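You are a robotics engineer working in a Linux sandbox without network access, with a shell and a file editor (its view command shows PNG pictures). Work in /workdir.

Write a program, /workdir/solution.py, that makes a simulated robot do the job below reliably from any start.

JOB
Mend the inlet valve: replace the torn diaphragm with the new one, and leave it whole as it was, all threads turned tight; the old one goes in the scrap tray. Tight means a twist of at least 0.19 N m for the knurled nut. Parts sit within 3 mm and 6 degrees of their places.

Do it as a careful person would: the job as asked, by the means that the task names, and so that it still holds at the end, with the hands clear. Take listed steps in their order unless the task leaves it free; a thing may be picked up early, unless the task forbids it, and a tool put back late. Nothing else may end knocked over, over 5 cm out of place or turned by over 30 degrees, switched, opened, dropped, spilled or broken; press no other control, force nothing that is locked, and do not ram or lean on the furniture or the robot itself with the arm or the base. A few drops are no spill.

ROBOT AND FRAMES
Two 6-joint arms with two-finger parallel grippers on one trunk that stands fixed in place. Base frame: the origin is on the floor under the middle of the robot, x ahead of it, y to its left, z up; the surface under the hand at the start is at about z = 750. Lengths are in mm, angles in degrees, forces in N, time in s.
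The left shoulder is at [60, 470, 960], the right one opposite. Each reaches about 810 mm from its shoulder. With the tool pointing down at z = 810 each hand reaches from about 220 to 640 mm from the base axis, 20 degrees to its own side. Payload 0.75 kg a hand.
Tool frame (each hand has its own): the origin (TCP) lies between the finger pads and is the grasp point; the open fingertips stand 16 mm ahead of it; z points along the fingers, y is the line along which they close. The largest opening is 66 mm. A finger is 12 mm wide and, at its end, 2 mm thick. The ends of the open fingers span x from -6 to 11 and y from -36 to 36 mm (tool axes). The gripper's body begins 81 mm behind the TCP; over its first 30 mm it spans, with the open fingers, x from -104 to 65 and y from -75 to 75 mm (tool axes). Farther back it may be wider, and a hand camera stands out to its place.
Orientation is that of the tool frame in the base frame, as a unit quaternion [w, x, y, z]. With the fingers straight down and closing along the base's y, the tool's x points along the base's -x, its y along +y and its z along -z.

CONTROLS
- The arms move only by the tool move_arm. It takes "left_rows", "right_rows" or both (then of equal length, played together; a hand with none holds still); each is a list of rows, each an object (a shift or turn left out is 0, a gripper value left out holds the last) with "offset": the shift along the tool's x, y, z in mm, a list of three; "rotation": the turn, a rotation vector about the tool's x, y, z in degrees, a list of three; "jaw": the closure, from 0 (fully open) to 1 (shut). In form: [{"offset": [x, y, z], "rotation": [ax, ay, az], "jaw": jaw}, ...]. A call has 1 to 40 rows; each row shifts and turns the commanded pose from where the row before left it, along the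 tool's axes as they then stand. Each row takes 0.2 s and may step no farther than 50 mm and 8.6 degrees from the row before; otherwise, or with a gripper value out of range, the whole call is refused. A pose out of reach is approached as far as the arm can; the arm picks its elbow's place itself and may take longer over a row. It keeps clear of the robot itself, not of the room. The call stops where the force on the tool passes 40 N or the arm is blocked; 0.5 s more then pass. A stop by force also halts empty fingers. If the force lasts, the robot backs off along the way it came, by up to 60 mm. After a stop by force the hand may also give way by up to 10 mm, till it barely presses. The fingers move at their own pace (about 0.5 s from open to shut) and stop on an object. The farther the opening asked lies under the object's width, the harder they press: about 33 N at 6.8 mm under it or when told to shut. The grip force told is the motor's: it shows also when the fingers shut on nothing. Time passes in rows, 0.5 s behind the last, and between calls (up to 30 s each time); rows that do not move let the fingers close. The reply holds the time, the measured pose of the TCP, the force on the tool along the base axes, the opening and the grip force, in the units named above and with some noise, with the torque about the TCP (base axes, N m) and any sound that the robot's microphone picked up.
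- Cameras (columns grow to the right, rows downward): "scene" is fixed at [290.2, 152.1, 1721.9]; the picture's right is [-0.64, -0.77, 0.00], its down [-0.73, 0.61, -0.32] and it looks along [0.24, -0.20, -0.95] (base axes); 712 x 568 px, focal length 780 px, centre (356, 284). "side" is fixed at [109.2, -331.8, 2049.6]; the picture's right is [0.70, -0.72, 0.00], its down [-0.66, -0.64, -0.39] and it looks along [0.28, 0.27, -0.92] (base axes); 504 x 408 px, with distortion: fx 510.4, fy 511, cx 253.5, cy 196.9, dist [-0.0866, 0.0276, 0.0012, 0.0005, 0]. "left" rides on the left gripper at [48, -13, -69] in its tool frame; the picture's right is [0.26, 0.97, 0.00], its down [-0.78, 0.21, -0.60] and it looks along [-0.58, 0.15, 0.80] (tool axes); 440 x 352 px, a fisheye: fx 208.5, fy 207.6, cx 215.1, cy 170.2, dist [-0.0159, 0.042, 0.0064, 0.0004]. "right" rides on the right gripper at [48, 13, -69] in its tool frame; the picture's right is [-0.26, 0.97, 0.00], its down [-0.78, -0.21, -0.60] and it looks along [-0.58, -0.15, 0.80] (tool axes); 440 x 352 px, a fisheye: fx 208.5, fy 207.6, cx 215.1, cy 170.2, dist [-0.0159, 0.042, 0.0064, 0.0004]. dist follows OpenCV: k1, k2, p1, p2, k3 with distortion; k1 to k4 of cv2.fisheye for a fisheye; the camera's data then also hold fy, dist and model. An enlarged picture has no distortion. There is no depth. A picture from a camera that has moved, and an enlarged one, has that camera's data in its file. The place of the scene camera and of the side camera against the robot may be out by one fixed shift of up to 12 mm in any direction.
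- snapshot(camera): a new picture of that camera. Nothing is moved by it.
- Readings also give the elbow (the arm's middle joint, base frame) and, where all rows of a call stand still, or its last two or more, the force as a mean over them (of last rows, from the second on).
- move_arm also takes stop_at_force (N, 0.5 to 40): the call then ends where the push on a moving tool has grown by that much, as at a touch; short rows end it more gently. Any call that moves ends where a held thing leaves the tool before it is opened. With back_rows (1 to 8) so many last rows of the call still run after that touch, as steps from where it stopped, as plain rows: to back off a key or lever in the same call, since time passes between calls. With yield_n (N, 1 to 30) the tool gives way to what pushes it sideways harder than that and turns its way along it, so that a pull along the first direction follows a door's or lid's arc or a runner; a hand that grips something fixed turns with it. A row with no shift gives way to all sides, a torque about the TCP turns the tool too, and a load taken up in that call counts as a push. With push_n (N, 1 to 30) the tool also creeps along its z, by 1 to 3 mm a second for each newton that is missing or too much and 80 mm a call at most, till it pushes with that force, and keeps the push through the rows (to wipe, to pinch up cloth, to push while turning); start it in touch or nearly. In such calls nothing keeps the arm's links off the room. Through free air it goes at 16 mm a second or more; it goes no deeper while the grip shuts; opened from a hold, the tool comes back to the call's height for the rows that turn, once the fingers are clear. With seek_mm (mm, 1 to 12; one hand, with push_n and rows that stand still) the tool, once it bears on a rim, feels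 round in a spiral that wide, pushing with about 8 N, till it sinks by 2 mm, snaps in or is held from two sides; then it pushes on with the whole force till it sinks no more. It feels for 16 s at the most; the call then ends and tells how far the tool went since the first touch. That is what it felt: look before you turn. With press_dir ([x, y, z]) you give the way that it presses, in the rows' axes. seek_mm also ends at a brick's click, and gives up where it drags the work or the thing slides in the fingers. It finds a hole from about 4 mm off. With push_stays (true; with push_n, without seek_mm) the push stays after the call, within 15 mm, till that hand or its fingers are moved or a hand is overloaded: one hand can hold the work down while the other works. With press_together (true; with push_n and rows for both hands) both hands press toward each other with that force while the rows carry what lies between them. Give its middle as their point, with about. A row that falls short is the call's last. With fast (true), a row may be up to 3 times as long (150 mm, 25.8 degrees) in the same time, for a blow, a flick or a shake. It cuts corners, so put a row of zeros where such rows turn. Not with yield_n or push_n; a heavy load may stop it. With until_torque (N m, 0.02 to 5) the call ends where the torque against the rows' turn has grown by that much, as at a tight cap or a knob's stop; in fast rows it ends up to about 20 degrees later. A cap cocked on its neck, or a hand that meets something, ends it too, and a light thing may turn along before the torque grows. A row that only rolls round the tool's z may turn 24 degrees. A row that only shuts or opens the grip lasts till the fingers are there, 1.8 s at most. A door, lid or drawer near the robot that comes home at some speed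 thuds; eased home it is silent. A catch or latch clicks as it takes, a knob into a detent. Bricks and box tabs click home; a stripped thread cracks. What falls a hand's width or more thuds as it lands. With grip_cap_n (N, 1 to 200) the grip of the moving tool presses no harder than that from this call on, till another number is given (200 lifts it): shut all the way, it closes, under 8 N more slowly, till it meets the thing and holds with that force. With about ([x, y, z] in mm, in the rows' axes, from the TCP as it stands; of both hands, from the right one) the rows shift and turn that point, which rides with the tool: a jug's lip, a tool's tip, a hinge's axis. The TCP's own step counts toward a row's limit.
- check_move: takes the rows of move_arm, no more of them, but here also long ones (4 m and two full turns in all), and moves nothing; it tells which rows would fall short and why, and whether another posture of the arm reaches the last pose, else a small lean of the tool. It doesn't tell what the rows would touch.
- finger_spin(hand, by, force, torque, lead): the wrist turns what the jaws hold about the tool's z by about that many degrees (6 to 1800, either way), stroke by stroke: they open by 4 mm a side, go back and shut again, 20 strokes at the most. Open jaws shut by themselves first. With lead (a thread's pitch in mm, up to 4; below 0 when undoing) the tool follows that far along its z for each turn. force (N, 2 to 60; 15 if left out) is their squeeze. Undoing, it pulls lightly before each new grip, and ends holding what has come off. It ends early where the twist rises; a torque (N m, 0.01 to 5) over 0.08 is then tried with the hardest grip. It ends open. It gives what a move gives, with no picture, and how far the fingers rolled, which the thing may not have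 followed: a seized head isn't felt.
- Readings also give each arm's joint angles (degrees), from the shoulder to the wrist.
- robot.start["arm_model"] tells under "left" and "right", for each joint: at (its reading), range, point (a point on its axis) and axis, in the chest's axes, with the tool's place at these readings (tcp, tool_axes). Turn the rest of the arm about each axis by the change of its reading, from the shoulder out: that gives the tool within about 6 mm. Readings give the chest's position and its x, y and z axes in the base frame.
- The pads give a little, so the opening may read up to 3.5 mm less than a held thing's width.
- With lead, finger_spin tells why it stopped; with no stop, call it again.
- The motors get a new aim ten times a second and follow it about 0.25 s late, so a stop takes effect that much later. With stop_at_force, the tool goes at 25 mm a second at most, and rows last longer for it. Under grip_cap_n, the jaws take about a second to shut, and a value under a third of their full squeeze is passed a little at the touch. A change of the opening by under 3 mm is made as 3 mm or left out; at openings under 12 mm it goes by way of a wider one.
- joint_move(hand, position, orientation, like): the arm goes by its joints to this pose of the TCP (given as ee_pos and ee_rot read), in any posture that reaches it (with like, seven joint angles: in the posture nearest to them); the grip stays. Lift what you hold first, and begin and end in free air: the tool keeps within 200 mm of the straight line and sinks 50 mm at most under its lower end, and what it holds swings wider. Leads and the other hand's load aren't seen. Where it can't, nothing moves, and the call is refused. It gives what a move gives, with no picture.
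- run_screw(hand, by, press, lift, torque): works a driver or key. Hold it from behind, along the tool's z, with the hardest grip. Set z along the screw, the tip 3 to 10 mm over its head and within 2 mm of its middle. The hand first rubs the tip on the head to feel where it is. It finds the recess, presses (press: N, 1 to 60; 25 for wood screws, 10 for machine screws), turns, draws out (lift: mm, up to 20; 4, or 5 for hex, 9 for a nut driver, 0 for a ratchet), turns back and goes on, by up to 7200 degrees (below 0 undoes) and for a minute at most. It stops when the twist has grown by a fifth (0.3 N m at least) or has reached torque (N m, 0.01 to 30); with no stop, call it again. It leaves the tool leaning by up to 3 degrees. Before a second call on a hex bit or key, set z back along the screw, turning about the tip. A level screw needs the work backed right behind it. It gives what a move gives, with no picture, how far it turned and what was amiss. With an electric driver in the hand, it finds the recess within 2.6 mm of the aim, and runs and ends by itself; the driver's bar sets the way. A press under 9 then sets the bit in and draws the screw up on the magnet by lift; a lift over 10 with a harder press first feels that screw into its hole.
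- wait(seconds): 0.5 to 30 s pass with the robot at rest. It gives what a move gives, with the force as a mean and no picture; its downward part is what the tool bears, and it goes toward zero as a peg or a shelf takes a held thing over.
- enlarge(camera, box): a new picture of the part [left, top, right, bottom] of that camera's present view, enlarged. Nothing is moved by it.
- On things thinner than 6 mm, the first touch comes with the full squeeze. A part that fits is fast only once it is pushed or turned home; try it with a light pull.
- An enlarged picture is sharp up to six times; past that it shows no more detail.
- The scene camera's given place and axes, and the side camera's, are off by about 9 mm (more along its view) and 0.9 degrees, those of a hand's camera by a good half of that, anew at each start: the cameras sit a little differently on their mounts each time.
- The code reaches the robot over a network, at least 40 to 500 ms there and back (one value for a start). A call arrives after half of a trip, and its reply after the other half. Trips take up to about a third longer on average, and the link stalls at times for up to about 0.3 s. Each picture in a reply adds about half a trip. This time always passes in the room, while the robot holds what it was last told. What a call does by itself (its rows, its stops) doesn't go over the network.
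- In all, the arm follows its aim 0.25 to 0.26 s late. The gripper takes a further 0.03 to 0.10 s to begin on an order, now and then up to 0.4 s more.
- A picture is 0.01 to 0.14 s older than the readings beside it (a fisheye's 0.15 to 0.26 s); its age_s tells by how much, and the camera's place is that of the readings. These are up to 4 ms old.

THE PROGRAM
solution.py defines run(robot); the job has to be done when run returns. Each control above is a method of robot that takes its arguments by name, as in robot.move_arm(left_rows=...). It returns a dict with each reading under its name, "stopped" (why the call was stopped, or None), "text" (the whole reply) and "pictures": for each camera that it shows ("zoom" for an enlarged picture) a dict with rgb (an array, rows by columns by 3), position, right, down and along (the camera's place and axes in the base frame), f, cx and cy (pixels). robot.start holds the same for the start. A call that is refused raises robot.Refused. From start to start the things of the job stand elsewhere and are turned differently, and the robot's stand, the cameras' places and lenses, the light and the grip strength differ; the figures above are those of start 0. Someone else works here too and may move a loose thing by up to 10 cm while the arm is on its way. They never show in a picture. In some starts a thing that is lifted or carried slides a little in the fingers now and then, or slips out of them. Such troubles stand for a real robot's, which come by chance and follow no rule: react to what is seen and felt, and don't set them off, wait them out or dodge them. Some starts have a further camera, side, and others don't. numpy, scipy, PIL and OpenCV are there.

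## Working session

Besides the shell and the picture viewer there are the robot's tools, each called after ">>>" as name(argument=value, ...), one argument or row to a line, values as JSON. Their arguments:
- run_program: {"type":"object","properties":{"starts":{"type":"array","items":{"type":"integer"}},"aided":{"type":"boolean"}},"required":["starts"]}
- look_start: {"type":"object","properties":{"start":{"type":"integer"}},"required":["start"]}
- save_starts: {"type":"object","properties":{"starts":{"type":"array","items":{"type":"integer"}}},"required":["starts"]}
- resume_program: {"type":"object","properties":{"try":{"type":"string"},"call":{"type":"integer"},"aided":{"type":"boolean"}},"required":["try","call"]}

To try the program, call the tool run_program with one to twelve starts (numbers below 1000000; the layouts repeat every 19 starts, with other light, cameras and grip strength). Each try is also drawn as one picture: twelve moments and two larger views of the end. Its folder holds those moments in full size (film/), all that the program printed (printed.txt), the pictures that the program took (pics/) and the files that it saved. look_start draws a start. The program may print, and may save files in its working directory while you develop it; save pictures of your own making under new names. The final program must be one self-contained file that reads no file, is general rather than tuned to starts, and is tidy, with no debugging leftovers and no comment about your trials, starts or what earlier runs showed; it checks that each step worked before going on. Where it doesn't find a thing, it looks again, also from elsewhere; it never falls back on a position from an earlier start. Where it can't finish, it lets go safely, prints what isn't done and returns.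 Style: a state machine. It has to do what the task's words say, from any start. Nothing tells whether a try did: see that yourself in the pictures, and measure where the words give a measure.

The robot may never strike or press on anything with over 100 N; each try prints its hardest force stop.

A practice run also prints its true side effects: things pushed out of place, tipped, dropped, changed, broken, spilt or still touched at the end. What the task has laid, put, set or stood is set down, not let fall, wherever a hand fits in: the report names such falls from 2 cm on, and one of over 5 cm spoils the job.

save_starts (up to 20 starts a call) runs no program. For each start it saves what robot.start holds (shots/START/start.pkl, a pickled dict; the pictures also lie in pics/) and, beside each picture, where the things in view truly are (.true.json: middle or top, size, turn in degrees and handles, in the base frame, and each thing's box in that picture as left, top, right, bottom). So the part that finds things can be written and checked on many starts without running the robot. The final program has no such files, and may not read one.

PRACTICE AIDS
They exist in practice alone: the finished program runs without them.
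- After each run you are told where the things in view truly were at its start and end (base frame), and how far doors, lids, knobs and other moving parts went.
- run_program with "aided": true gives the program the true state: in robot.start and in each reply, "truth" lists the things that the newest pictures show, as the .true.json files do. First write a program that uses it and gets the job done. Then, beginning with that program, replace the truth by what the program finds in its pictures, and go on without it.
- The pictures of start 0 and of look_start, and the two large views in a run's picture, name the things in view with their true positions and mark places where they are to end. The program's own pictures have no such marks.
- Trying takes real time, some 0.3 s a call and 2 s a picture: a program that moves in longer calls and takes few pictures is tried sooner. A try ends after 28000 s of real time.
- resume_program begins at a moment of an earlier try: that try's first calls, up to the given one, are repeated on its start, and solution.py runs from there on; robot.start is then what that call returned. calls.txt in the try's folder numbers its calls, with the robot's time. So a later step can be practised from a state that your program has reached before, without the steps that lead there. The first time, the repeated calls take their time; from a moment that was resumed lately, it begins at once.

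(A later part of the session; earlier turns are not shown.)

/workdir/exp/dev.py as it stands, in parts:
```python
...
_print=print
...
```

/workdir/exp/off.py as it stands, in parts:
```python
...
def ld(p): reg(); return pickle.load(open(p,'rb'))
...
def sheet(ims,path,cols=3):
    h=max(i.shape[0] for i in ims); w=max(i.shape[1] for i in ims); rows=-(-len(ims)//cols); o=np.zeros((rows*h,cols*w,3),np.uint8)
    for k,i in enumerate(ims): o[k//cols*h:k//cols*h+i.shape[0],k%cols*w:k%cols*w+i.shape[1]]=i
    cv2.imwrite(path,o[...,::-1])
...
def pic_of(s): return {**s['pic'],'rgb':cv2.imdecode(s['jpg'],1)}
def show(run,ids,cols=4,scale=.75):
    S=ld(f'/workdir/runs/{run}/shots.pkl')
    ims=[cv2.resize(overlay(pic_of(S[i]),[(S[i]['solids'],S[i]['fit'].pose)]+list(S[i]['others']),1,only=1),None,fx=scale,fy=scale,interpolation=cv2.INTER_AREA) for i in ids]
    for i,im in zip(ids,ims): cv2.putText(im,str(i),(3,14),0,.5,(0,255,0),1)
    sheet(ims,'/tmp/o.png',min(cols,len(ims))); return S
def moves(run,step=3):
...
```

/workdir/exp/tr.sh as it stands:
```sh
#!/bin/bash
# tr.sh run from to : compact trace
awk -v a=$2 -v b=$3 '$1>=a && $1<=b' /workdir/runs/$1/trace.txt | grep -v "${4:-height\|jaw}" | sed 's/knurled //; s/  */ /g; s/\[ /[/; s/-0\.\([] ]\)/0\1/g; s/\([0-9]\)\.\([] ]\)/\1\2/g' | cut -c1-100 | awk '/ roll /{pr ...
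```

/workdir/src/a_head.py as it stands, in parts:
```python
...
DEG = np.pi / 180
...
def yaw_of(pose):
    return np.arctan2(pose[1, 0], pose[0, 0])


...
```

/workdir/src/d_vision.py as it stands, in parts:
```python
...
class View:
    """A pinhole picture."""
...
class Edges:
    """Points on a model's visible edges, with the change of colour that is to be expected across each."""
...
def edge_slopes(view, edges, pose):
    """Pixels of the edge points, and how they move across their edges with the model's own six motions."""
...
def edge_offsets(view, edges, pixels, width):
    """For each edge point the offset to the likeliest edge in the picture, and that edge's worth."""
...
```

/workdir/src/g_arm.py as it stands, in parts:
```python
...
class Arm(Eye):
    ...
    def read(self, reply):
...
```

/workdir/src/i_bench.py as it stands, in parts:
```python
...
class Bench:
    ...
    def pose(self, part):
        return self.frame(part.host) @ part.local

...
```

View /workdir/runs/040_start2/film.png

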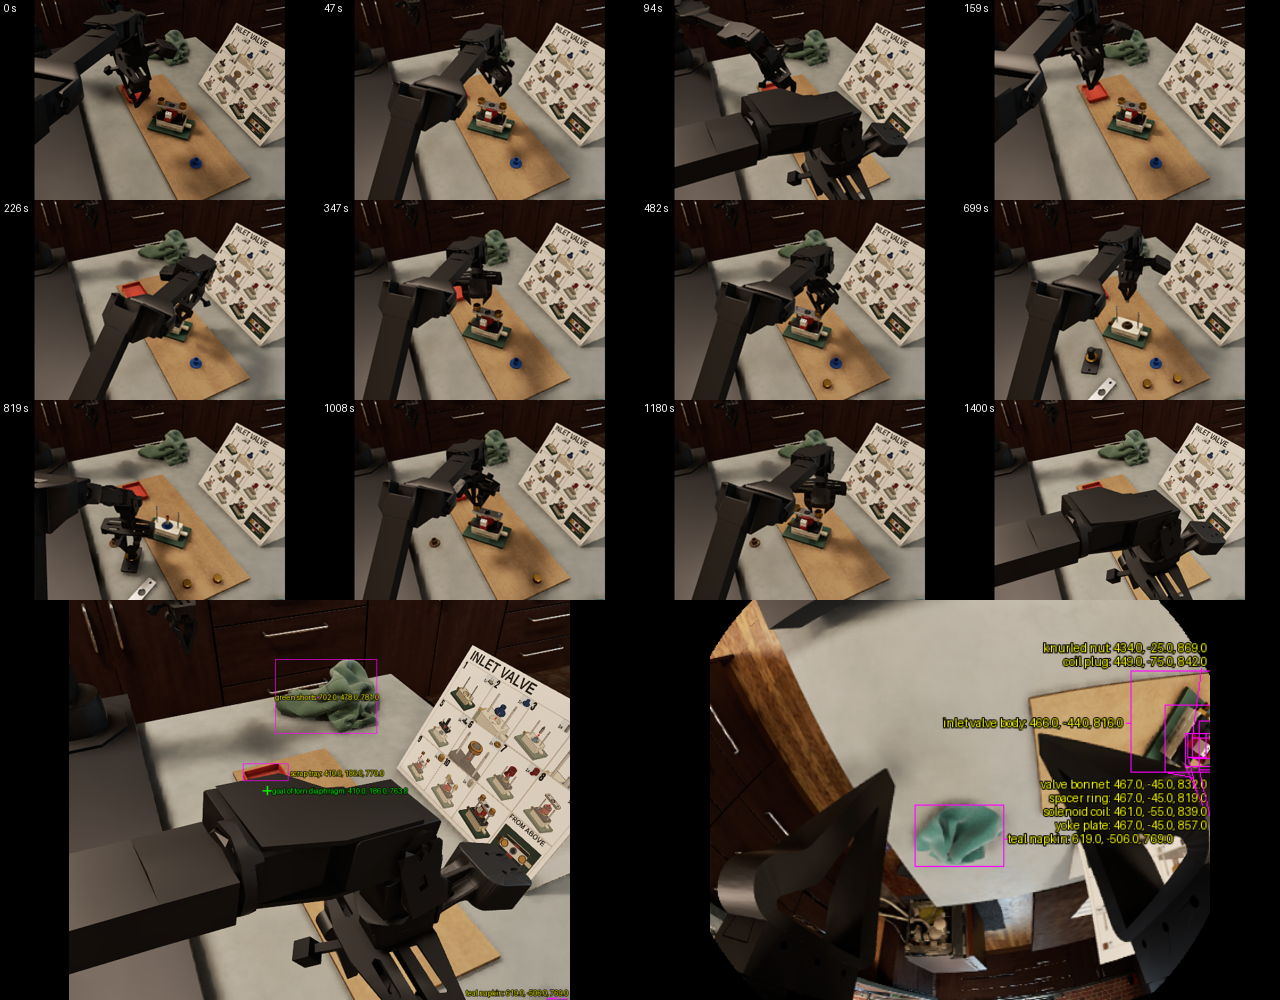

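```bash
cd /workdir && python3 -W ignore -c "
exec(open('/workdir/exp/off.py').read())
for r in ('040_start2','040_start7'):
    S=ld(f'runs/{r}/shots.pkl')
    _print(r,[(s['call'],t['centre']) for s in S for t in s['truth'] or [] if 'torn' in t['name']][-1])
for k in (2,7,10,11,12,14): moves('040_start%d'%k,5)
"; exp/tr.sh 040_start2 106 189
```

```text
040_start2 (936, [408.0, 186.0, 774.0])
040_start7 (859, [425.0, 240.0, 774.0])
040_start2 @6 471,-48,-44; @134 460,-52,-47; @189 444,-75,-48; @969 466,-44,-31
040_start7 @6 457,55,-91; @160 432,81,-92; @916 459,56,-89
040_start10 @6 438,-17,-96; @216 404,-61,-94
040_start11 @6 476,47,-102; @167 434,59,-104; @313 428,58,-109; @968 477,50,-100
040_start12 @6 479,-56,-72; @139 455,-89,-71; @722 450,-87,-67; @1022 476,-60,-75
040_start14 @6 501,-84,-128; @148 472,-128,-126; @172 467,-137,-126; @954 500,-89,-129
 106 see#30 r new diaphragm 0.88 n230 [-0.3 1.6 4.2 -0.1 0 0 ]
 106 === STATE bring_near t 177
 106 DRAG [486 -45 761] [456 -65 761]
 109 settle [-0.2 0.7 -2.3]
 110 see#31 r valve 0.96 n559 [-0.3 0.7 -0.2 0 0 0.1]
 113 settle [-0.2 1 5.3]
 114 see#32 r valve 0.87 n393 [0 -0.7 -0.5 -0.1 0 0 ]
 117 settle [0.6 0.3 3.4]
 118 see#33 r valve 0.80 n309 [0.2 0.6 -0.1 0 0.1 0 ]
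 119 settle [0.2 -0.4 0.6]
 121 shove [-10 -7 2] [455.9 -18.3 803.6] [18 16 0] yaw 135.3
 122 shove [-12 -8 3] [455.8 -18.4 803.9] [8 3 -6] yaw 135.2
 123 shove [-14 -9 1] [454.3 -18.8 804.1] [25 22 3] yaw 134.5
 124 shove [-15 -10 3] [454.1 -18.9 804.2] [25 25 1] yaw 134.5
 125 shove [-17 -12 4] [451.1 -20 803.8] [3 -4 -6] yaw 134.6
 126 shove [-17 -12 3] [446.6 -19.8 803.9] [25 25 1] yaw 131.2
 127 shove [-16 -14 4] [446.2 -20 804.2] [19 19 -2] yaw 131.3
 128 shove [-18 -16 4] [445.7 -20.3 804.1] [27 30 -2] yaw 131.4
 129 STOP stopped in row 1 (right hand): the force on the tool passed its limit at 40 N (the reading
 129 shove [-19 -17 4] [445.2 -20 804.2] [12 14 1] yaw 131.7
 134 see#34 r valve 0.96 n522 [2.6 1.3 0.3 0 0 0.9]
 134 dragged [3.4 25.1 -0.3 0 0 -2.7]
 134 DRAG [475 -50 761] [455 -70 761]
 139 settle [0 0.3 0.9]
 140 see#35 r valve 0.85 n362 [-0.3 -0.3 0.4 0 0.1 0 ]
 143 settle [-1.1 -0.4 -0.1]
 144 see#36 r valve 0.81 n387 [2.5 -0.4 -0.8 -0.1 0.1 -0.4]
 146 settle [-0.2 0.5 0.4]
 147 see#37 r valve 0.85 n302 [2.7 -1.9 0.4 0.1 0 -0.2]
 148 settle [0.8 -0.2 1.4]
 150 shove [-10 -7 2] [503.5 -84.3 802.8] [32 22 0] yaw -47.3
 151 shove [-12 -8 3] [502.7 -84.8 803.1] [31 23 0] yaw -47.0
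 152 shove [-13 -9 4] [502.6 -84.8 803 ] [32 23 0] yaw -47.0
 153 STOP stopped in row 1 (right hand): the force on the tool passed its limit at 40 N (the reading
 153 shove [-15 -11 5] [502.3 -85.3 802.9] [11 8 0] yaw -46.9
 158 see#38 r valve 0.86 n384 [1 -1.5 0.6 -0.1 0 -1.3]
 158 dragged [4.6 22.3 0 0 0 -1.6]
 158 DRAG [475 -58 761] [460 -73 761]
 164 settle [1.2 -0.6 2.7]
 165 see#39 r valve 0.84 n358 [-4.1 1.3 0.3 0 0.1 0.6]
 167 settle [0.3 1.1 1.8]
 168 see#40 r valve 0.79 n391 [3.7 -1.3 -0.4 -0.1 0 -0.5]
 169 settle [-0.1 -0.2 0.5]
 170 see#41 r valve 0.44 n167 [-1.8 1.1 -0.4 -0.1 -0.3 0.4]
 170 see#42 r valve 0.84 n307 [-6.7 0.9 -1.6 0 0.2 1 ]
 171 settle [0.2 0.9 -0.9]
 173 shove [-6 -11 2] [498.5 -81.8 805.2] [25 24 -5] yaw -47.2
 174 shove [-7 -13 1] [498.2 -82.1 805.4] [25 26 -3] yaw -47.2
 175 shove [-8 -15 0] [497.9 -82.1 805.7] [10 17 -4] yaw -47.0
 176 shove [-10 -17 -1] [497.7 -82.6 805.8] [25 28 -2] yaw -47.1
 177 shove [-11 -18 -1] [497.7 -82.9 805.7] [27 29 -2] yaw -47.1
 178 shove [-13 -20 -1] [497.1 -83.7 806 ] [27 29 -1] yaw -47.2
 179 shove [-15 -21 0] [495.7 -86.1 805.9] [26 27 -1] yaw -47.0
 180 shove [-15 -21 0] [494.2 -88 805.8] [26 28 -1] yaw -46.4
 181 shove [-16 -22 1] [492.2 -91.1 805.7] [25 27 -1] yaw -46.2
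 182 shove [-16 -22 1] [489.8 -94.4 805.9] [25 27 -1] yaw -46.0
 183 shove [-16 -22 2] [487.8 -97.9 805.4] [25 24 -2] yaw -46.0
 184 shove [-16 -22 2] [485.9 -101.1 805.6] [24 25 -2] yaw -46.0
 189 see#43 r valve 0.82 n363 [0.2 0.6 1.5 0.1 -0.1 -1.2]
 189 dragged [-1.8 0.2 0.2 0 0 0.8]
 189 spot torn diaphragm [276 -40 752]
 189 spot bonnet [296 -136 752]
 189 spot yoke [300 -248 752]
 189 spot coil [460 -420 752]
 189 spot nut [428 -280 761]
 189 spot nut [516 -300 761]
 189 === STATE take_off_nuts t 280
 189 UNSCREW right nut t 280
```

```bash
cd /workdir && exp/tr.sh 040_start10 90 185 ; exp/tr.sh 040_start10 520 645 "settle\|jaw"
```

```text
 94 === STATE plan t 142
 96 FIND left scrap tray t 148
 100 see#31 l scrap tray 0.90 n138 [2.8 2.1 1.3 0.8 -0.8 0.6]
 102 FIND right new diaphragm t 158
 106 see#32 r new diaphragm 0.20 n44 [-0.1 0.2 -0.3 -0.8 1.5 0 ]
 110 see#33 r new diaphragm 0.34 n36 [-0.3 -0.5 -1.8 -4.5 6 0 ]
 114 see#34 r new diaphragm 0.50 n121 [1.7 0.2 2.9 4.6 -6.1 -0.3]
 118 see#35 s new diaphragm 0.28 n63 [-4.1 -1 2.8 3.3 -7.5 0 ]
 119 see#36 s new diaphragm 0.43 n160 [5.6 4.5 -2.1 -0.6 9.5 0.2]
 120 see#37 s new diaphragm 0.52 n55 [12.4 -5.9 -5.3 -0.1 10 -0.2]
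 121 see#38 s new diaphragm 0.21 n51 [-0.8 -4.7 2 -2.9 -4.8 -0.1]
 121 FIND left new diaphragm t 178
 125 see#39 l new diaphragm 0.06 n6 [9.9 7.3 -1 -2.7 3.6 -0.1]
 126 see#40 l new diaphragm 0.68 n15 [-9.3 -5.4 2.3 2.1 -4.1 0 ]
 127 see#41 l new diaphragm 0.00 n0 [0 0 0 0 0 0]
 128 see#42 l new diaphragm 0.00 n0 [0 0 0 0 0 0]
 132 see#43 l new diaphragm 0.20 n13 [-1.2 -16.7 4.1 8.4 -0.1 -0.4]
 133 see#44 l new diaphragm 0.00 n0 [0 0 0 0 0 0]
 134 see#45 l new diaphragm 0.03 n3 [9.4 7.3 -1 -2.6 3.5 0 ]
 135 see#46 l new diaphragm 0.19 n45 [12.7 -6.3 6 2.9 4.7 0 ]
 139 see#47 l new diaphragm 0.16 n16 [8.7 -18.2 -1.8 6.9 3.9 0 ]
 140 see#48 l new diaphragm 0.19 n20 [11.1 -8.9 -0.9 3.5 4 0 ]
 141 see#49 l new diaphragm 0.23 n24 [-0.2 -6.1 0 2.2 0.1 0 ]
 142 see#50 l new diaphragm 0.00 n0 [0 0 0 0 0 0]
 144 FIND right new diaphragm t 204
 148 see#51 r new diaphragm 0.09 n12 [-3.2 -12.6 3.6 6.1 -1.3 0 ]
 149 see#52 r new diaphragm 0.00 n0 [0 0 0 0 0 0]
 150 see#53 r new diaphragm 0.00 n0 [0 0 0 0 0 0]
 151 see#54 r new diaphragm 0.08 n12 [10.4 -0.7 2.6 0.5 5 0 ]
 155 see#55 r new diaphragm 0.12 n12 [-7.7 -6.7 0.7 2.5 -2.7 0 ]
 156 see#56 r new diaphragm 0.00 n0 [0 0 0 0 0 0]
 157 see#57 r new diaphragm 0.02 n2 [-5.5 -9.8 -0.3 3.7 -2 -0.1]
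 158 see#58 r new diaphragm 0.16 n37 [10.1 2.8 5.2 1.7 4.5 0 ]
 162 see#59 r new diaphragm 0.00 n0 [0 0 0 0 0 0]
 163 see#60 r new diaphragm 0.20 n23 [6.2 -13.5 3.9 6.2 0.8 0 ]
 164 see#61 r new diaphragm 0.13 n17 [-5 -3.5 1.4 2 -1.8 0 ]
 165 see#62 r new diaphragm 0.10 n11 [7.5 12.3 -2.6 -5.3 3.3 0 ]
 165 PRINT plan: the new diaphragm is not to be found
 165 RECOVER new diaphragm
 168 === STATE plan t 227
 170 FIND left scrap tray t 234
 174 see#63 l scrap tray 0.92 n134 [2.6 2.2 1.2 0.7 -0.8 0.6]
 176 FIND right new diaphragm t 243
 180 see#64 r new diaphragm 0.84 n217 [-0.7 3 4.7 0.2 0.3 0 ]
 180 === STATE bring_near t 246
 180 DRAG [441 -19 755] [406 -64 755]
 183 settle [-0.2 -0.2 0.9]
 184 see#65 r valve 0.79 n375 [-0.3 -0.3 -0.8 -0.1 0.1 0 ]
 185 settle [-0.5 -0.5 0.1]
 522 see#138 r torn diaphragm@hand 0.40 n143 [0.2 -0.1 -0.3 -0.1 0.2 0 ]
 522 see#139 r torn diaphragm@hand 0.40 n127 [-2.4 -0.6 -0.8 -1.4 5.1 0 ]
 525 sink left 3.1 [0.8 1.5] F 9.3
 529 see#140 r torn diaphragm 0.72 n302 [0.8 1.4 3.5 0 0.8 0 ]
 529 === STATE build_up t 702
 529 PICK right new diaphragm t 702
 534 see#141 r new diaphragm 0.83 n245 [-0.4 -0.2 -2.3 0.4 0.3 0 ]
 536 see#142 r new diaphragm 0.77 n262 [0.2 0.5 -0.1 0.2 -0.1 0 ]
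 542 see#143 r new diaphragm@hand 0.70 n213 [0 -0.4 1.4 0.4 0.4 0 ]
 542 INSERT right new diaphragm t 718
 547 see#144 r valve 0.82 n208 [0 -0.1 -0.1 0.1 0 0 ]
 549 see#145 r valve 0.78 n142 [-0.2 -0.3 0.3 -0.1 -0.1 0 ]
 550 see#146 r new diaphragm@hand 0.59 n166 [0.1 -0.2 0.8 0.4 0.5 0 ]
 553 poise [0.1 0.4] up 3.3 elbow 66
 555 dip lag 0.4 F 4.6
 557 sink left 4.8 [0.3 0.6] F 10.8
 561 see#147 r valve 0.81 n195 [-0.3 0 2.1 0 0 0 ]
 562 see#148 r new diaphragm 0.78 n165 [-0.9 0.7 0.2 0.7 1.1 0 ]
 562 sits True [0.9 0.7 0.2 1.5 0.1 -105 ]
 562 PICK right bonnet t 738
 567 see#149 r bonnet 0.78 n164 [1.7 0.5 -2.4 -0.4 1.2 -0.2]
 569 see#150 r bonnet 0.78 n168 [0.2 -0.6 0.1 -0.1 0.1 0.7]
 574 see#151 r bonnet@hand 0.77 n77 [-0.2 0.2 0.6 0.2 -0.3 -0.6]
 574 INSERT right bonnet t 752
 579 see#152 r valve 0.50 n71 [1.6 0.7 -0.1 0 -0.3 0 ]
 579 see#153 r valve 0.50 n70 [1.6 0.7 -0.1 0 -0.2 0 ]
 579 PRINT build_up: the valve is not where it was
 579 RECOVER None
 584 see#154 r valve 0.02 n2 [-0.4 -0.2 -0.1 0 0 -0.3]
 585 see#155 r valve 0.03 n3 [-0.4 -0.1 -0.1 0 0.1 -1.5]
 586 see#156 r valve 0.00 n0 [-7.6 -11 -2.3 -0.4 2.5 11.9]
 587 see#157 r valve 0.00 n0 [0 0 0 0 0 0]
 591 see#158 r valve 0.00 n0 [0 0 0 0 0 0]
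 592 see#159 r valve 0.00 n0 [0 0 0 0 0 0]
 593 see#160 r valve 0.00 n0 [0 0 0 0 0 0]
 594 see#161 r valve 0.00 n0 [0 0 0 0 0 0]
 598 see#162 r valve 0.55 n39 [4.2 5.2 -0.9 -0.2 -0.2 -8.4]
 599 see#163 r valve 0.55 n36 [-13.2 -15.4 -2.9 -0.1 0.9 8.4]
 600 see#164 r valve 0.00 n0 [-1.5 8.9 0.7 1.5 1.4 1.5]
 601 see#165 r valve 0.22 n29 [1.5 15 -0.6 -0.3 0.1 -8.4]
 601 PRINT recovering: the valve is not to be found
 601 === STATE build_up t 776
 601 spot bonnet [276 -172 746]
 601 PICK right bonnet t 776
 601 SET_DOWN right bonnet t 776
 605 see#166 r bonnet@hand 0.75 n75 [-0.8 -0.1 0 -0.2 0.6 -3.6]
 608 sink left 6.1 [0.9 1.3] F 19.5
 612 see#167 r bonnet 0.79 n171 [-0.7 -0.1 1.5 -0.3 0.8 -0.6]
 612 PICK right bonnet t 791
 617 see#168 r bonnet 0.77 n158 [0.4 0.5 -2.5 0 0.3 -0.8]
 619 see#169 r bonnet 0.98 n144 [-1.2 -1.5 0.2 0 -0.8 0.6]
 624 see#170 r bonnet@hand 0.93 n101 [-0.7 0.2 0.4 0.1 -0.6 0.1]
 624 INSERT right bonnet t 804
 629 see#171 r valve 0.47 n70 [0.8 1.1 0.1 0 -0.2 0 ]
 629 see#172 r valve 0.47 n71 [0.9 1.1 0.1 0 -0.2 0 ]
 629 PRINT build_up: the valve is not where it was
 629 RECOVER None
 634 see#173 r valve 0.01 n1 [-8.5 -3.6 -1.3 0.5 0.4 -15.2]
 635 see#174 r valve 0.00 n0 [-0.3 -0.5 -0.1 0 0 -0.4]
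 636 see#175 r valve 0.00 n0 [0 0 0 0 0 0]
 637 see#176 r valve 0.62 n26 [-11.7 -0.5 0.7 0.1 0 7.7]
 637 === STATE build_up t 814
 637 PICK right bonnet t 814
 637 INSERT right bonnet t 814
 641 see#177 r valve 0.50 n57 [1.5 0.6 -0.2 0 -0.1 -0.1]
 641 see#178 r valve 0.50 n57 [1.5 0.6 -0.1 0 0 -0.1]
 643 see#179 r valve 0.39 n44 [-0.7 0.5 -0.2 0 0 0 ]
 643 see#180 r valve 0.38 n46 [-0.7 0.6 -0.1 0 0 0 ]
 643 PRINT build_up: the valve is not where it was
 643 RECOVER None
```

```bash
cd /workdir && python3 -W ignore -c "
exec(open('/workdir/exp/off.py').read())
show('040_start10',[32,33,34,64,152,154,162,179],4,.8)"; cat src/d_vision.py src/e_eyes.py
```

```text
# ---------------------------------------------------------------- fitting models to pictures

def log_colour(rgb):
    """Brightness, red against green and yellow against blue, all as logarithms."""
    return np.log(np.asarray(rgb, np.float32) + 10) @ np.float32([[1 / 3, 1, 0.5], [1 / 3, -1, 0.5], [1 / 3, 0, -1]])


# Each stuff's usual colour, and how far its brightness and its two hues stray.
STUFFS = {
    'wood': ((160, 115, 70), (0.25, 0.06, 0.10)),
    'table': ((160, 148, 128), (0.30, 0.06, 0.10)),
    'green': ((55, 72, 52), (0.25, 0.07, 0.10)),
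    'white': ((200, 185, 162), (0.35, 0.06, 0.10)),
    'black': ((40, 34, 30), (0.45, 0.12, 0.14)),
    'red': ((140, 30, 24), (0.35, 0.20, 0.15)),
    'tray': ((200, 60, 45), (0.35, 0.20, 0.15)),
    'blue': ((25, 55, 115), (0.40, 0.22, 0.35)),
    'brown': ((95, 62, 40), (0.35, 0.10, 0.14)),
    'copper': ((170, 85, 40), (0.55, 0.18, 0.25)),
    'brass': ((150, 100, 30), (0.55, 0.14, 0.30)),
    'steel': ((160, 140, 125), (0.70, 0.20, 0.22)),
    'finger': ((22, 19, 16), (0.45, 0.15, 0.20)),
    'any': ((110, 95, 80), (1.00, 0.40, 0.45)),
}
STUFF_NAMES = list(STUFFS)
STUFF_MEAN = log_colour([colour for colour, _ in STUFFS.values()])
STUFF_VAR = np.square([stray for _, stray in STUFFS.values()])


def cast(scene, rays):
    """How far unit rays from the origin go in a scene, a list of (solids, pose), and what stuff they meet."""
    far = np.full(len(rays), np.inf)
    stuff = np.full(len(rays), STUFF_NAMES.index('any'))
    for solids, pose in scene:
        eye, local = inv(pose)[:3, 3], rays @ pose[:3, :3]
        for solid in solids:
            reach = solid.hit(eye, local)
            nearer = reach < far
            far[nearer], stuff[nearer] = reach[nearer], STUFF_NAMES.index(solid.stuff)
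    return far, stuff


class View:
    """A pinhole picture."""

    def __init__(self, picture):
        self.rgb = cv2.GaussianBlur(picture['rgb'].astype(np.float32), (0, 0), 0.6)
        self.f = picture['f']
        self.centre = np.array([picture['cx'], picture['cy']]) - 0.5
        self.size = np.array(self.rgb.shape[1::-1])

    def project(self, points):
        return self.f * points[:, :2] / np.maximum(points[:, 2:], 1.0) + self.centre

    def rays(self, pixels):
        return unit(np.c_[(pixels - self.centre) / self.f, np.ones(len(pixels))])

    def inside(self, pixels, margin=0):
        return np.all((pixels >= margin) & (pixels <= self.size - 1 - margin), axis=-1)

    def colours(self, pixels):
        pixels = np.float32(pixels)
        return cv2.remap(self.rgb, pixels[..., 0], pixels[..., 1], cv2.INTER_LINEAR, borderMode=cv2.BORDER_REPLICATE)


class Edges:
    """Points on a model's visible edges, with the change of colour that is to be expected across each."""

    def __init__(self, view, solids, pose, others, spacing=4.0, guard=3.0):
        eye = inv(pose)[:3, 3]
        points, normals, origin = [np.zeros((0, 3))], [np.zeros((0, 2))], [np.zeros((0, 4))]
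        for number, solid in enumerate(solids):
            edges = solid.outline(eye)
            if not solid.fit or not len(edges):
                continue
            seen = apply(pose, solid.corners)
            edges = edges[(seen[edges, 2] > 10).all(1)]
            pixels = view.project(seen)
            step = pixels[edges[:, 1]] - pixels[edges[:, 0]]
            length = np.linalg.norm(step, axis=1)
            ends = np.cumsum(length)
            marks = np.arange(spacing / 2, length.sum(), spacing)
            which = np.searchsorted(ends, marks)
            part = 1 - (ends[which] - marks) / length[which]
            first, second = solid.corners[edges[which, 0]], solid.corners[edges[which, 1]]
            points.append(first + part[:, None] * (second - first))
            normals.append(unit(step[which])[:, ::-1] * [1, -1])
            origin.append(np.c_[np.full(len(which), number), edges[which], part])
        points, normals, origin = np.vstack(points), np.vstack(normals), np.vstack(origin)
        seen = apply(pose, points)
        pixels = view.project(seen)
        keep = view.inside(pixels, 3)
        points, normals, origin, seen, pixels = (a[keep] for a in (points, normals, origin, seen, pixels))
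        probes = np.vstack([pixels + side * normals for side in (-guard, -1.0, 1.0, guard)])
        far, stuff = (a.reshape(4, -1) for a in cast([(solids, pose)] + others, view.rays(probes)))
        depth = np.linalg.norm(seen, axis=1)
        slack = 1.5 + 4 * depth / view.f
        keep = (far[1:3] > depth - slack).all(0) & (stuff[0] == stuff[1]) & (stuff[2] == stuff[3])
        keep &= (stuff[1] != stuff[2]) | np.array([s.creases for s in solids])[origin[:, 0].astype(int)]
        self.points, self.normals, self.origin = points[keep], normals[keep], origin[keep]
        before, after = stuff[1, keep], stuff[2, keep]
        self.sides = np.c_[before, after]
        self.change = (STUFF_MEAN[after] - STUFF_MEAN[before]) * [0.85, 0.65, 0.62]
        self.stray = STUFF_VAR[after] + STUFF_VAR[before] + np.square(self.change * [0.15, 0.3, 0.3])

    def scan(self, view, pixels, reach, pitch=0.5):
        """Look across each edge. Gives the offsets, the contrast and how well each place matches."""
        lag = int(round(2 / pitch))
        offsets = np.arange(-int(reach / pitch) - lag, int(reach / pitch) + lag + 1) * pitch
        line = pixels[:, None] + offsets[None, :, None] * self.normals[:, None]
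        along = 1.2 * self.normals[:, None, ::-1] * [1, -1]
        rgb = (view.colours(line - along) + view.colours(line) + view.colours(line + along)) / 3
        tone = log_colour(rgb)
        change = tone[:, 2 * lag:] - tone[:, :-2 * lag]
        size = np.sum(np.square(change / np.float32([0.22, 0.10, 0.16])), axis=2)
        odd = np.sum(np.square(change - self.change[:, None]) / self.stray[:, None], axis=2)
        match = size / (1 + size) / (1 + odd / 6) ** 3 * view.inside(line[:, lag:-lag], 2)
        contrast = np.linalg.norm(rgb[:, lag + 1:1 - lag] - rgb[:, lag - 1:-lag - 1], axis=2)
        return offsets[lag:-lag], contrast, match


class Fit:
    """A model's pose in the camera's frame, its information matrix and the share of its edges that were found."""

    def __init__(self, pose, info=None, share=0.0, count=0):
        self.pose, self.share, self.count = pose, share, count
        self.info = np.zeros((6, 6)) if info is None else info


def edge_slopes(view, edges, pose):
    """Pixels of the edge points, and how they move across their edges with the model's own six motions."""
    seen = apply(pose, edges.points)
    pixels = view.project(seen)
    across = np.c_[edges.normals, -np.sum(edges.normals * seen[:, :2], axis=1) / seen[:, 2]] * view.f / seen[:, 2:]
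    across = across @ pose[:3, :3]
    return pixels, np.c_[across, np.cross(edges.points, across)]


def coarse_pose(view, solids, guess, prior, others):
    """The best of many poses drawn round the guess, narrowed down in a few rounds."""
    edges = Edges(view, solids, guess, others, spacing=7.0)
    if len(edges.points) < 8:
        return guess
    pixels, slopes = edge_slopes(view, edges, guess)
    sway = np.sqrt(np.einsum('ij,jk,ik->i', slopes, prior, slopes))
    reach = float(np.clip(3 * np.percentile(sway, 80), 6, 90))
    offsets, _, match = edges.scan(view, pixels, reach, pitch=1.0)
    match = np.float32(np.pad(match - match.mean(1, keepdims=True), ((0, 0), (1, 1))))
    rng, rows = np.random.default_rng(0), np.arange(len(pixels))
    root = np.linalg.cholesky(prior)
    draws = np.vstack([np.zeros(6), 1.2 * rng.standard_normal((2500, 6))])
    for blur in (reach / 8, reach / 16, reach / 32, reach / 64):
        soft = cv2.GaussianBlur(match, (0, 1), max(blur, 0.8))
        soft /= max(float(np.percentile(soft.max(1), 75)), 1e-3)
        moved = np.rint(draws @ root.T @ slopes.T - offsets[0] + 1).astype(int)
        score = soft[rows, np.clip(moved, 0, soft.shape[1] - 1)].mean(1) - 0.004 * np.sum(draws ** 2, axis=1)
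        best = draws[np.argsort(-score)[:25]]
        gain = root.T @ slopes.T @ slopes @ root / len(rows) / max(blur, 1.0) ** 2
        jitter = np.linalg.cholesky(np.linalg.inv(2 * gain + 4 * np.eye(6)))
        draws = np.vstack([best, np.repeat(best, 60, axis=0) + rng.standard_normal((1500, 6)) @ jitter.T])
    return guess @ from_vector(root @ best[0])


def edge_offsets(view, edges, pixels, width):
    """For each edge point the offset to the likeliest edge in the picture, and that edge's worth."""
    offsets, contrast, match = edges.scan(view, pixels, 2.5 * width + 1)
    peak = (contrast[:, 1:-1] >= contrast[:, :-2]) & (contrast[:, 1:-1] > contrast[:, 2:])
    strength = contrast[:, 1:-1] / (contrast.max(1, keepdims=True) + 1e-6)
    worth = peak * match[:, 1:-1] * np.sqrt(strength)
    best = np.argmax(worth * np.exp(-0.5 * (offsets[1:-1] / width) ** 2), axis=1)
    rows = np.arange(len(best))
    low, top, high = (contrast[rows, best + k] for k in range(3))
    return offsets[best + 1] + 0.25 * (high - low) / np.maximum(2 * top - low - high, 1e-3), worth[rows, best]


def fit_model(view, solids, guess, prior, others=()):
    """Fit a model to the picture, from a guess whose covariance in the model's own axes is prior."""
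    others = list(others)
    pose = coarse_pose(view, solids, guess, prior, others)
    firmness = np.linalg.inv(prior)
    for width in (4.0, 2.5, 1.6):
        edges = Edges(view, solids, pose, others)
        if len(edges.points) < 8:
            return Fit(pose)
        noise = np.hypot(0.5, 0.12 * view.f / np.linalg.norm(pose[:3, 3]))
        for _ in range(3):
            pixels, slopes = edge_slopes(view, edges, pose)
            offset, worth = edge_offsets(view, edges, pixels, width * noise / 0.6)
            weight = np.minimum(worth / 0.4, 1) / (1 + (offset / (0.8 * width * noise)) ** 2) ** 2 / (3 * noise) ** 2
            info = slopes.T @ (weight[:, None] * slopes)
            pull = slopes.T @ (weight * offset) - firmness @ to_vector(inv(guess) @ pose)
            pose = pose @ from_vector(np.linalg.solve(info + firmness, pull))
    found = (worth > 0.12) & (np.abs(offset) < 2.2 * noise)
    return Fit(pose, info, found.mean(), int(found.sum()))


# ---------------------------------------------------------------- cameras, and searching their pictures

TONE_SCALE = np.float32([0.45, 0.14, 0.2])
EDGE_WEIGHT = 3.0


def camera_pose(picture):
    axes = np.transpose([picture['right'], picture['down'], picture['along']])
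    return rigid(Rotation.from_matrix(axes).as_matrix(), picture['position'])


def camera_pixels(picture, points):
    """Where points, given in a camera's frame, lie in its plain picture."""
    side = np.maximum(np.hypot(points[..., 0], points[..., 1]), 1e-6)
    terms = picture.get('dist', np.zeros(4))
    if picture.get('model') == 'fisheye':
        angle = np.arctan2(side, points[..., 2])
        radius = angle * (1 + sum(k * angle ** (2 * n + 2) for n, k in enumerate(terms)))
    else:
        slope = np.minimum(side / np.maximum(points[..., 2], 1e-3), 1.5)
        radius = slope * (1 + terms[0] * slope ** 2 + terms[1] * slope ** 4)
    focal = np.array([picture['f'], picture.get('fy', picture['f'])])
    return points[..., :2] * (radius / side)[..., None] * focal + [picture['cx'] - 0.5, picture['cy'] - 0.5]


def template(solids, pose, eye, pitch):
    """Points on and just round a model, and the features that they show on wood and on the bare table."""
    corners = apply(pose, corners_of(solids))
    middle = corners.mean(0)
    rim = int(np.linalg.norm(corners - middle, axis=1).max() / pitch) + 5
    right = unit(np.cross(middle - eye, [0.8, 0.6, 0.0]))
    down = unit(np.cross(middle - eye, right))
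    line = np.arange(-rim, rim + 1) * pitch
    rays = unit(middle - eye + line[:, None, None] * right + line[None, :, None] * down)
    far, stuff = (a.reshape(rays.shape[:2]) for a in cast([(solids, shift(*-eye) @ pose)], rays.reshape(-1, 3)))
    hit = np.isfinite(far)
    depth = np.where(hit, far, cv2.erode(np.minimum(far, 1e6), np.ones((7, 7))))
    edge = cv2.morphologyEx(np.uint8(stuff), cv2.MORPH_GRADIENT, np.ones((3, 3))) > 0
    chosen = np.random.default_rng(0).permutation(np.argwhere(depth < 1e6))[:260]
    chosen = tuple(chosen.T)
    features = [np.c_[STUFF_MEAN[np.where(hit, stuff, STUFF_NAMES.index(ground))[chosen]] / TONE_SCALE,
                      0.8 * EDGE_WEIGHT * edge[chosen]] for ground in ('wood', 'table')]
    return eye + rays[chosen] * depth[chosen][:, None], np.float32(features).transpose(1, 2, 0)


class Snapshot:
    """A camera's whole picture, in which things are looked up by their places in the room."""

    def __init__(self, picture, camera):
        self.picture, self.camera = picture, camera

    def features(self, blur):
        """Each pixel's tone, and how much of an edge lies near it."""
        tone = log_colour(cv2.GaussianBlur(np.float32(self.picture['rgb']), (0, 0), blur)) / TONE_SCALE
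        step = np.sum(np.square(cv2.morphologyEx(tone, cv2.MORPH_GRADIENT, np.ones((2 * int(blur + 1) + 1,) * 2))), axis=2)
        return np.dstack([tone, EDGE_WEIGHT * step / (step + 0.5)])

    def layer(self, image, xs, ys, height):
        """What an image of this picture's size holds on a level grid; zero out of view."""
        grid = np.dstack(np.broadcast_arrays(xs[:, None], ys[None], height))
        pixels = np.float32(camera_pixels(self.picture, apply(inv(self.camera), grid)))
        return cv2.remap(image, pixels[..., 0], pixels[..., 1], cv2.INTER_LINEAR)

    def likeness(self, solids, around, reach, yaws, pitch):
        """How much the picture looks like the model, for each turn and each level shift from the pose around."""
        eye, origin = self.camera[:3, 3], around[:3, 3]
        features = self.features(max(0.4 * pitch * self.picture['f'] / np.linalg.norm(origin - eye), 0.6))
        templates = [template(solids, around @ turn(z=yaw), eye, pitch) for yaw in yaws]
        cells = [np.rint((points - origin) / pitch).astype(int) for points, _ in templates]
        steps, rim = int(reach / pitch), np.abs(np.vstack(cells)[:, :2]).max()
        line = np.arange(-steps - rim, steps + rim + 1) * pitch
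        layers = {level: self.layer(features, origin[0] + line, origin[1] + line, origin[2] + level * pitch)
                  for level in np.unique(np.vstack(cells)[:, 2])}
        energies = {level: np.sum(np.square(layer), axis=2) for level, layer in layers.items()}
        scores = []
        for places, (_, wanted) in zip(cells, templates):
            wanted = wanted - wanted.mean(0)
            total = energy = agreement = 0
            for (row, column, level), weights in zip(places, wanted):
                window = np.s_[rim + row:rim + row + 2 * steps + 1, rim + column:rim + column + 2 * steps + 1]
                seen = np.ascontiguousarray(layers[level][window])
                total, energy = total + seen, energy + energies[level][window]
                agreement = agreement + seen.reshape(-1, 4) @ weights
            variance = energy.ravel() - np.sum(np.square(total), axis=2).ravel() / len(places)
            score = 2 * agreement / (variance[:, None] + np.sum(np.square(wanted), axis=(0, 1)))
            scores.append(score.max(1).reshape(energy.shape))
        return np.array(scores)

    def likely_poses(self, solids, around, reach, swing, count=4):
        """The scores and poses, on the level of around and within reach (mm) and swing (degrees) of it, of the best matches."""
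        size = radius_of(solids)
        pitch, step = float(np.clip(size / 13, 2.5, 8)), float(np.clip(900 / size, 3, 15))
        yaws = np.arange(-(swing // step), swing // step + 1) * step * DEG
        scores = self.likeness(solids, around, reach, yaws, pitch)
        line = (np.arange(scores.shape[1]) - scores.shape[1] // 2) * pitch
        best = scores.max()
        for _ in range(count):
            which, row, column = np.unravel_index(np.argmax(scores), scores.shape)
            if scores[which, row, column] < max(0.15, 0.55 * best):
                return
            yield scores[which, row, column], shift(line[row], line[column]) @ around @ turn(z=yaws[which])
            near = np.hypot(line[:, None] - line[row], line[None] - line[column]) < min(size, 40)
            scores[near & (np.abs(wrap(yaws - yaws[which])) < 50 * DEG)[:, None, None]] = -1


class Eye:
    """A camera that stays where it is."""

    def __init__(self, robot, name):
        picture = robot.start['pictures'][name]
        self.robot, self.name = robot, name
        self.lens = {key: value for key, value in picture.items() if key != 'rgb'}
        self.frame = np.array(picture['rgb'].shape[1::-1])
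        self.view = None

    @property
    def camera(self):
        return camera_pose(self.lens)

    def own_parts(self):
        """What the camera sees of its bearer, as entries of a scene."""
        return []

    def note_pose(self, picture):
        """A fixed camera learns nothing from the pose that a picture tells."""

    def snapshot(self):
        picture = self.robot.snapshot(camera=self.name)['pictures'][self.name]
        self.note_pose(picture)
        return Snapshot(picture, self.camera)

    def zoom(self, points, margin=8):
        """Take a new, enlarged view that holds some points of the room."""
        pixels = camera_pixels(self.lens, apply(inv(self.camera), points))
        low = np.clip(pixels.min(0) - margin, 0, self.frame - 40)
        high = np.clip(pixels.max(0) + margin, low + 40, self.frame)
        picture = self.robot.enlarge(camera=self.name, box=[int(v) for v in np.r_[low, high]])['pictures']['zoom']
        self.note_pose(picture)
        self.view = View(picture)
```

View /tmp/o.png

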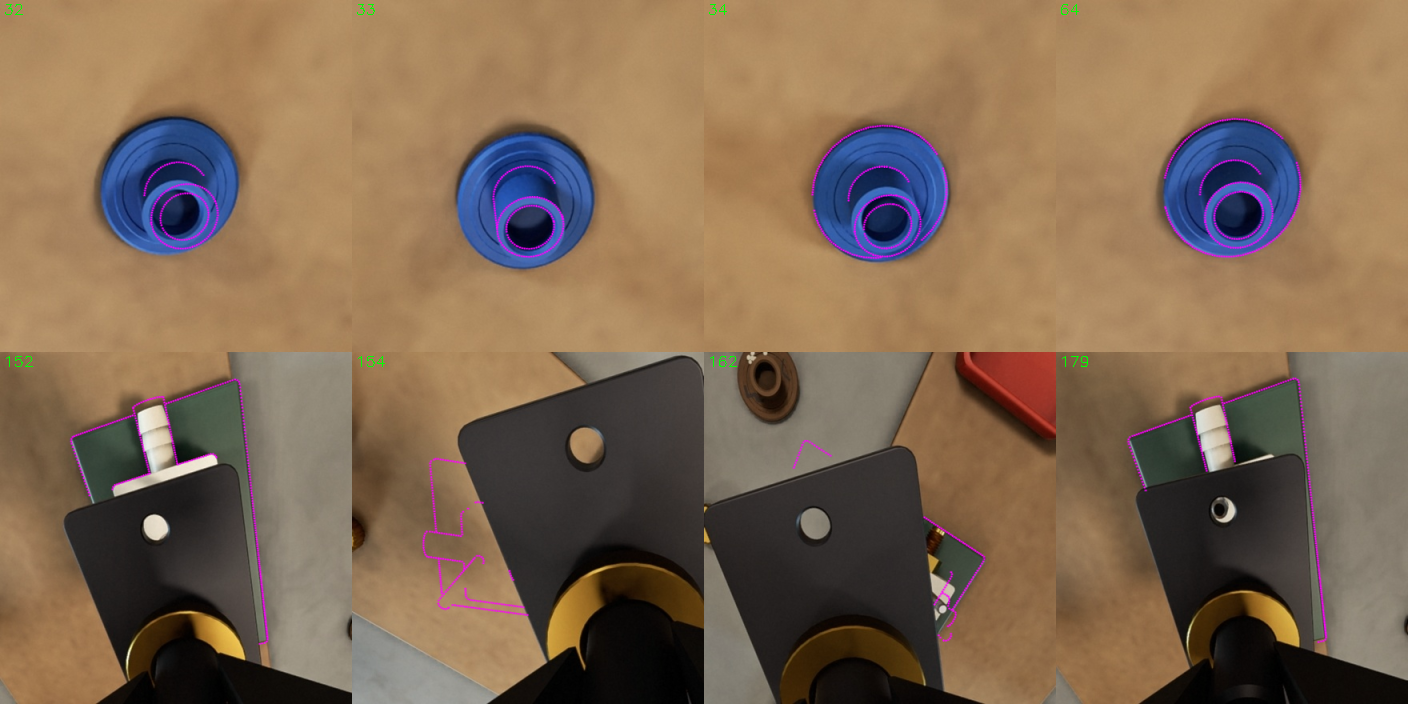

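```bash
cd /workdir && cat >> exp/off.py <<'E'
def found_img(s,scale=2):
    v=View(pic_of(s)); pose=s['fit'].pose; e=Edges(v,s['solids'],pose,list(s['others']))
    px,_=edge_slopes(v,e,pose); noise=np.hypot(0.5,0.12*v.f/np.linalg.norm(pose[:3,3])); off,w=edge_offsets(v,e,px,1.6*noise/.6)
    im=cv2.resize(pic_of(s)['rgb'],None,fx=scale,fy=scale,interpolation=cv2.INTER_CUBIC)
    for q,o,ww in zip((px+.5)*scale-.5,off,w): cv2.circle(im,(int(q[0]*8),int(q[1]*8)),9,(0,255,0) if ww>.12 and abs(o)<2.2*noise else (255,255,0) if ww>.12 else (255,0,0),-1,cv2.LINE_AA,3)
    return im
def showf(run,ids,cols=3,scale=1):
    S=ld(f'/workdir/runs/{run}/shots.pkl'); sheet([found_img(S[i],scale) for i in ids],'/tmp/o.png',min(cols,len(ids))); return S
E
python3 -W ignore -c "
exec(open('/workdir/exp/off.py').read())
showf('040_start10',[152,144],2,1.5)"; for r in runs/039_start{1,3,5,8,9,16} runs/040_start*; do echo $r $(awk '/INSERT.*bonnet/{f=1} /PICK/{f=0} f&&/see#.* valve/{printf "%s/%s ",$5,$6}' $r/trace.txt); done
```

```text
runs/039_start1 0.99/n147 1.00/n149 1.00/n148 1.00/n151 0.92/n171 0.96/n217
runs/039_start3 0.89/n121 0.90/n125 0.93/n222
runs/039_start5 0.93/n132 0.95/n140 0.99/n221
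runs/039_start8 1.00/n140 1.00/n141 1.00/n207
runs/039_start9 0.88/n128 0.89/n131 0.92/n212
runs/039_start16 0.96/n74 0.88/n122 1.00/n100 1.00/n227
runs/040_start10 0.50/n71 0.50/n70 0.02/n2 0.03/n3 0.00/n0 0.00/n0 0.00/n0 0.00/n0 0.00/n0 0.00/n0 0.55/n39 0.55/n36 0.00/n0 0.22/n29 0.47/n70 0.47/n71 0.01/n1 0.00/n0 0.00/n0 0.62/n26 0.50/n57 0.50/n57 0.39/n44 0.38/n46 0.00/n0 0.00/n0 0.00/n0 0.58/n25 0.00/n0 0.04/n2 0.17/n2 0.00/n0 0.28/n55 0.47/n30 0.06/n10 0.00/n0 0.43/n50 0.44/n52 0.06/n7 0.49/n47 0.00/n0 0.95/n35 0.46/n57 0.46/n57 0.05/n6 0.48/n46 0.94/n32 0.45/n47 0.46/n48
runs/040_start11 0.94/n136 0.94/n131 0.98/n238
runs/040_start12 0.89/n125 1.00/n144 0.99/n233
runs/040_start14 0.96/n158 1.00/n134 0.77/n215
runs/040_start2 1.00/n136 0.99/n139 1.00/n233
runs/040_start7 0.93/n138 0.93/n145 1.00/n217
```

View /tmp/o.png

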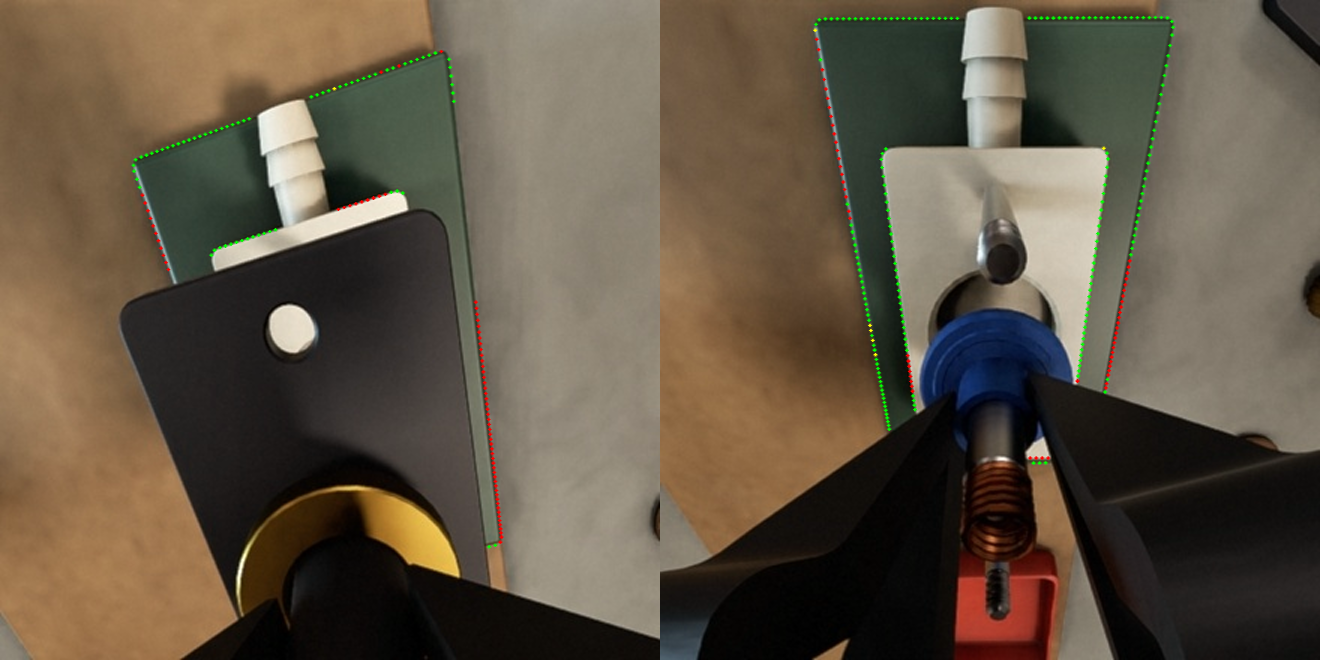

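```bash
cd /workdir && python3 -W ignore -c "
exec(open('/workdir/exp/off.py').read())
S=show('040_start2',[35,36,37,39,40,41,42,43],4,.7)
for i in range(28,48):
    s=S[i]
    if s['tag']=='valve':
        p=s['cam']@s['fit'].pose; _print(i,s['call'],p[:3,3].round(1),round(yaw_of(p)/DEG,1),[(t['centre'],t['yaw']) for t in s['truth'] if 'body' in t['name']])
"; exp/tr.sh 040_start11 296 372 "xx" | grep -v "see#.*nut"
```

```text
31 110 [485.8 -44.8 761. ] -44.1 [([471.0, -48.0, 816.0], -44.0)]
32 114 [485.2 -45.8 760.7] -44.2 [([471.0, -48.0, 816.0], -44.0)]
33 118 [486.1 -45.1 761.4] -44.2 [([471.0, -48.0, 816.0], -44.0)]
34 134 [475.5 -49.9 761.4] -46.8 [([460.0, -52.0, 816.0], -47.0)]
35 140 [475.  -49.8 761.4] -46.8 [([460.0, -52.0, 816.0], -47.0)]
36 144 [476.8 -51.9 760.4] -47.3 [([460.0, -52.0, 816.0], -47.0)]
37 147 [477.5 -55.1 761.6] -47.5 [([460.0, -52.0, 816.0], -47.0)]
38 158 [474.9 -58.  761.8] -48.4 [([457.0, -54.0, 816.0], -47.0)]
39 165 [473.2 -54.1 761.5] -47.8 [([457.0, -54.0, 816.0], -47.0)]
40 168 [474.8 -57.7 760.8] -48.3 [([457.0, -54.0, 816.0], -47.0)]
41 170 [474.6 -55.5 760.8] -48.0 [([457.0, -54.0, 816.0], -47.0)]
42 170 [471.3 -52.  759.6] -47.3 [([457.0, -54.0, 816.0], -47.0)]
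43 189 [459.5 -71.4 762.7] -47.6 [([444.0, -75.0, 816.0], -48.0)]
44 193 [459.1 -71.1 761.8] -47.6 [([444.0, -75.0, 816.0], -48.0)]
46 202 [458.  -71.8 761.5] -47.7 [([444.0, -75.0, 816.0], -48.0)]
 298 see#66 l valve 0.88 n312 [1.1 -1.9 0.4 0.1 0 -1.7]
 298 height 1.9 count 1.7
 299 settle [0 1.2 -0.1]
 303 settle [-0.3 -0.1 0.8]
 304 jaw 0 23.8
141/-0.07  307 jaw 38 37.8
 313 see#68 l valve 0.91 n318 [1.3 -4 -0.4 0 0.1 -3.1]
 313 height 2.9 count 2.5
 315 settle [2.3 -1.4 0.1]
 320 settle [-0.1 0.8 0.4]
 321 jaw 0 23.8
141/-0.02  324 jaw 38 37.8
 327 see#70 l valve 0.88 n311 [-0.2 0.4 -0.1 -0.1 0.1 -0.8]
 327 height 3.5 count 3.4
 329 settle [0.1 -0.6 -0.1]
 330 jaw 0 24.0
141/-0.01  333 jaw 38 37.8
 336 see#72 l valve 0.88 n352 [0.6 -1 1 0 0 0.2]
 336 height 4.6 count 4.2
 338 settle [-0.4 0.2 -0.6]
 339 jaw 0 24.0
141/-0.04  342 jaw 38 37.8
 345 see#74 l valve 0.89 n338 [0.3 0.2 -0.5 -0.1 0 -0.6]
 345 height 5.0 count 5.0
 348 settle [0.1 0.2 -1.4]
 349 jaw 0 23.8
141/0.03  352 jaw 38 37.8
 355 see#76 l valve 0.86 n306 [0.2 0.3 -0.8 -0.1 0 0.1]
 355 height 5.8 count 5.9
 361 settle [-0.9 1.5 -7.1]
 361 PRINT take_off_nuts: the hand does not get down to a nut
 361 RECOVER None
 363 jaw 49.8 49.7
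 369 see#78 l valve 0.90 n404 [0.8 -1.4 0.3 -0.2 -0.2 0.7]
 369 === STATE take_off_nuts t 559
 369 UNSCREW left nut t 559
 372 see#79 l valve 0.83 n369 [-0.3 0.4 0.3 0.1 0 0.1]
 372 height 6.1 count 5.9
```

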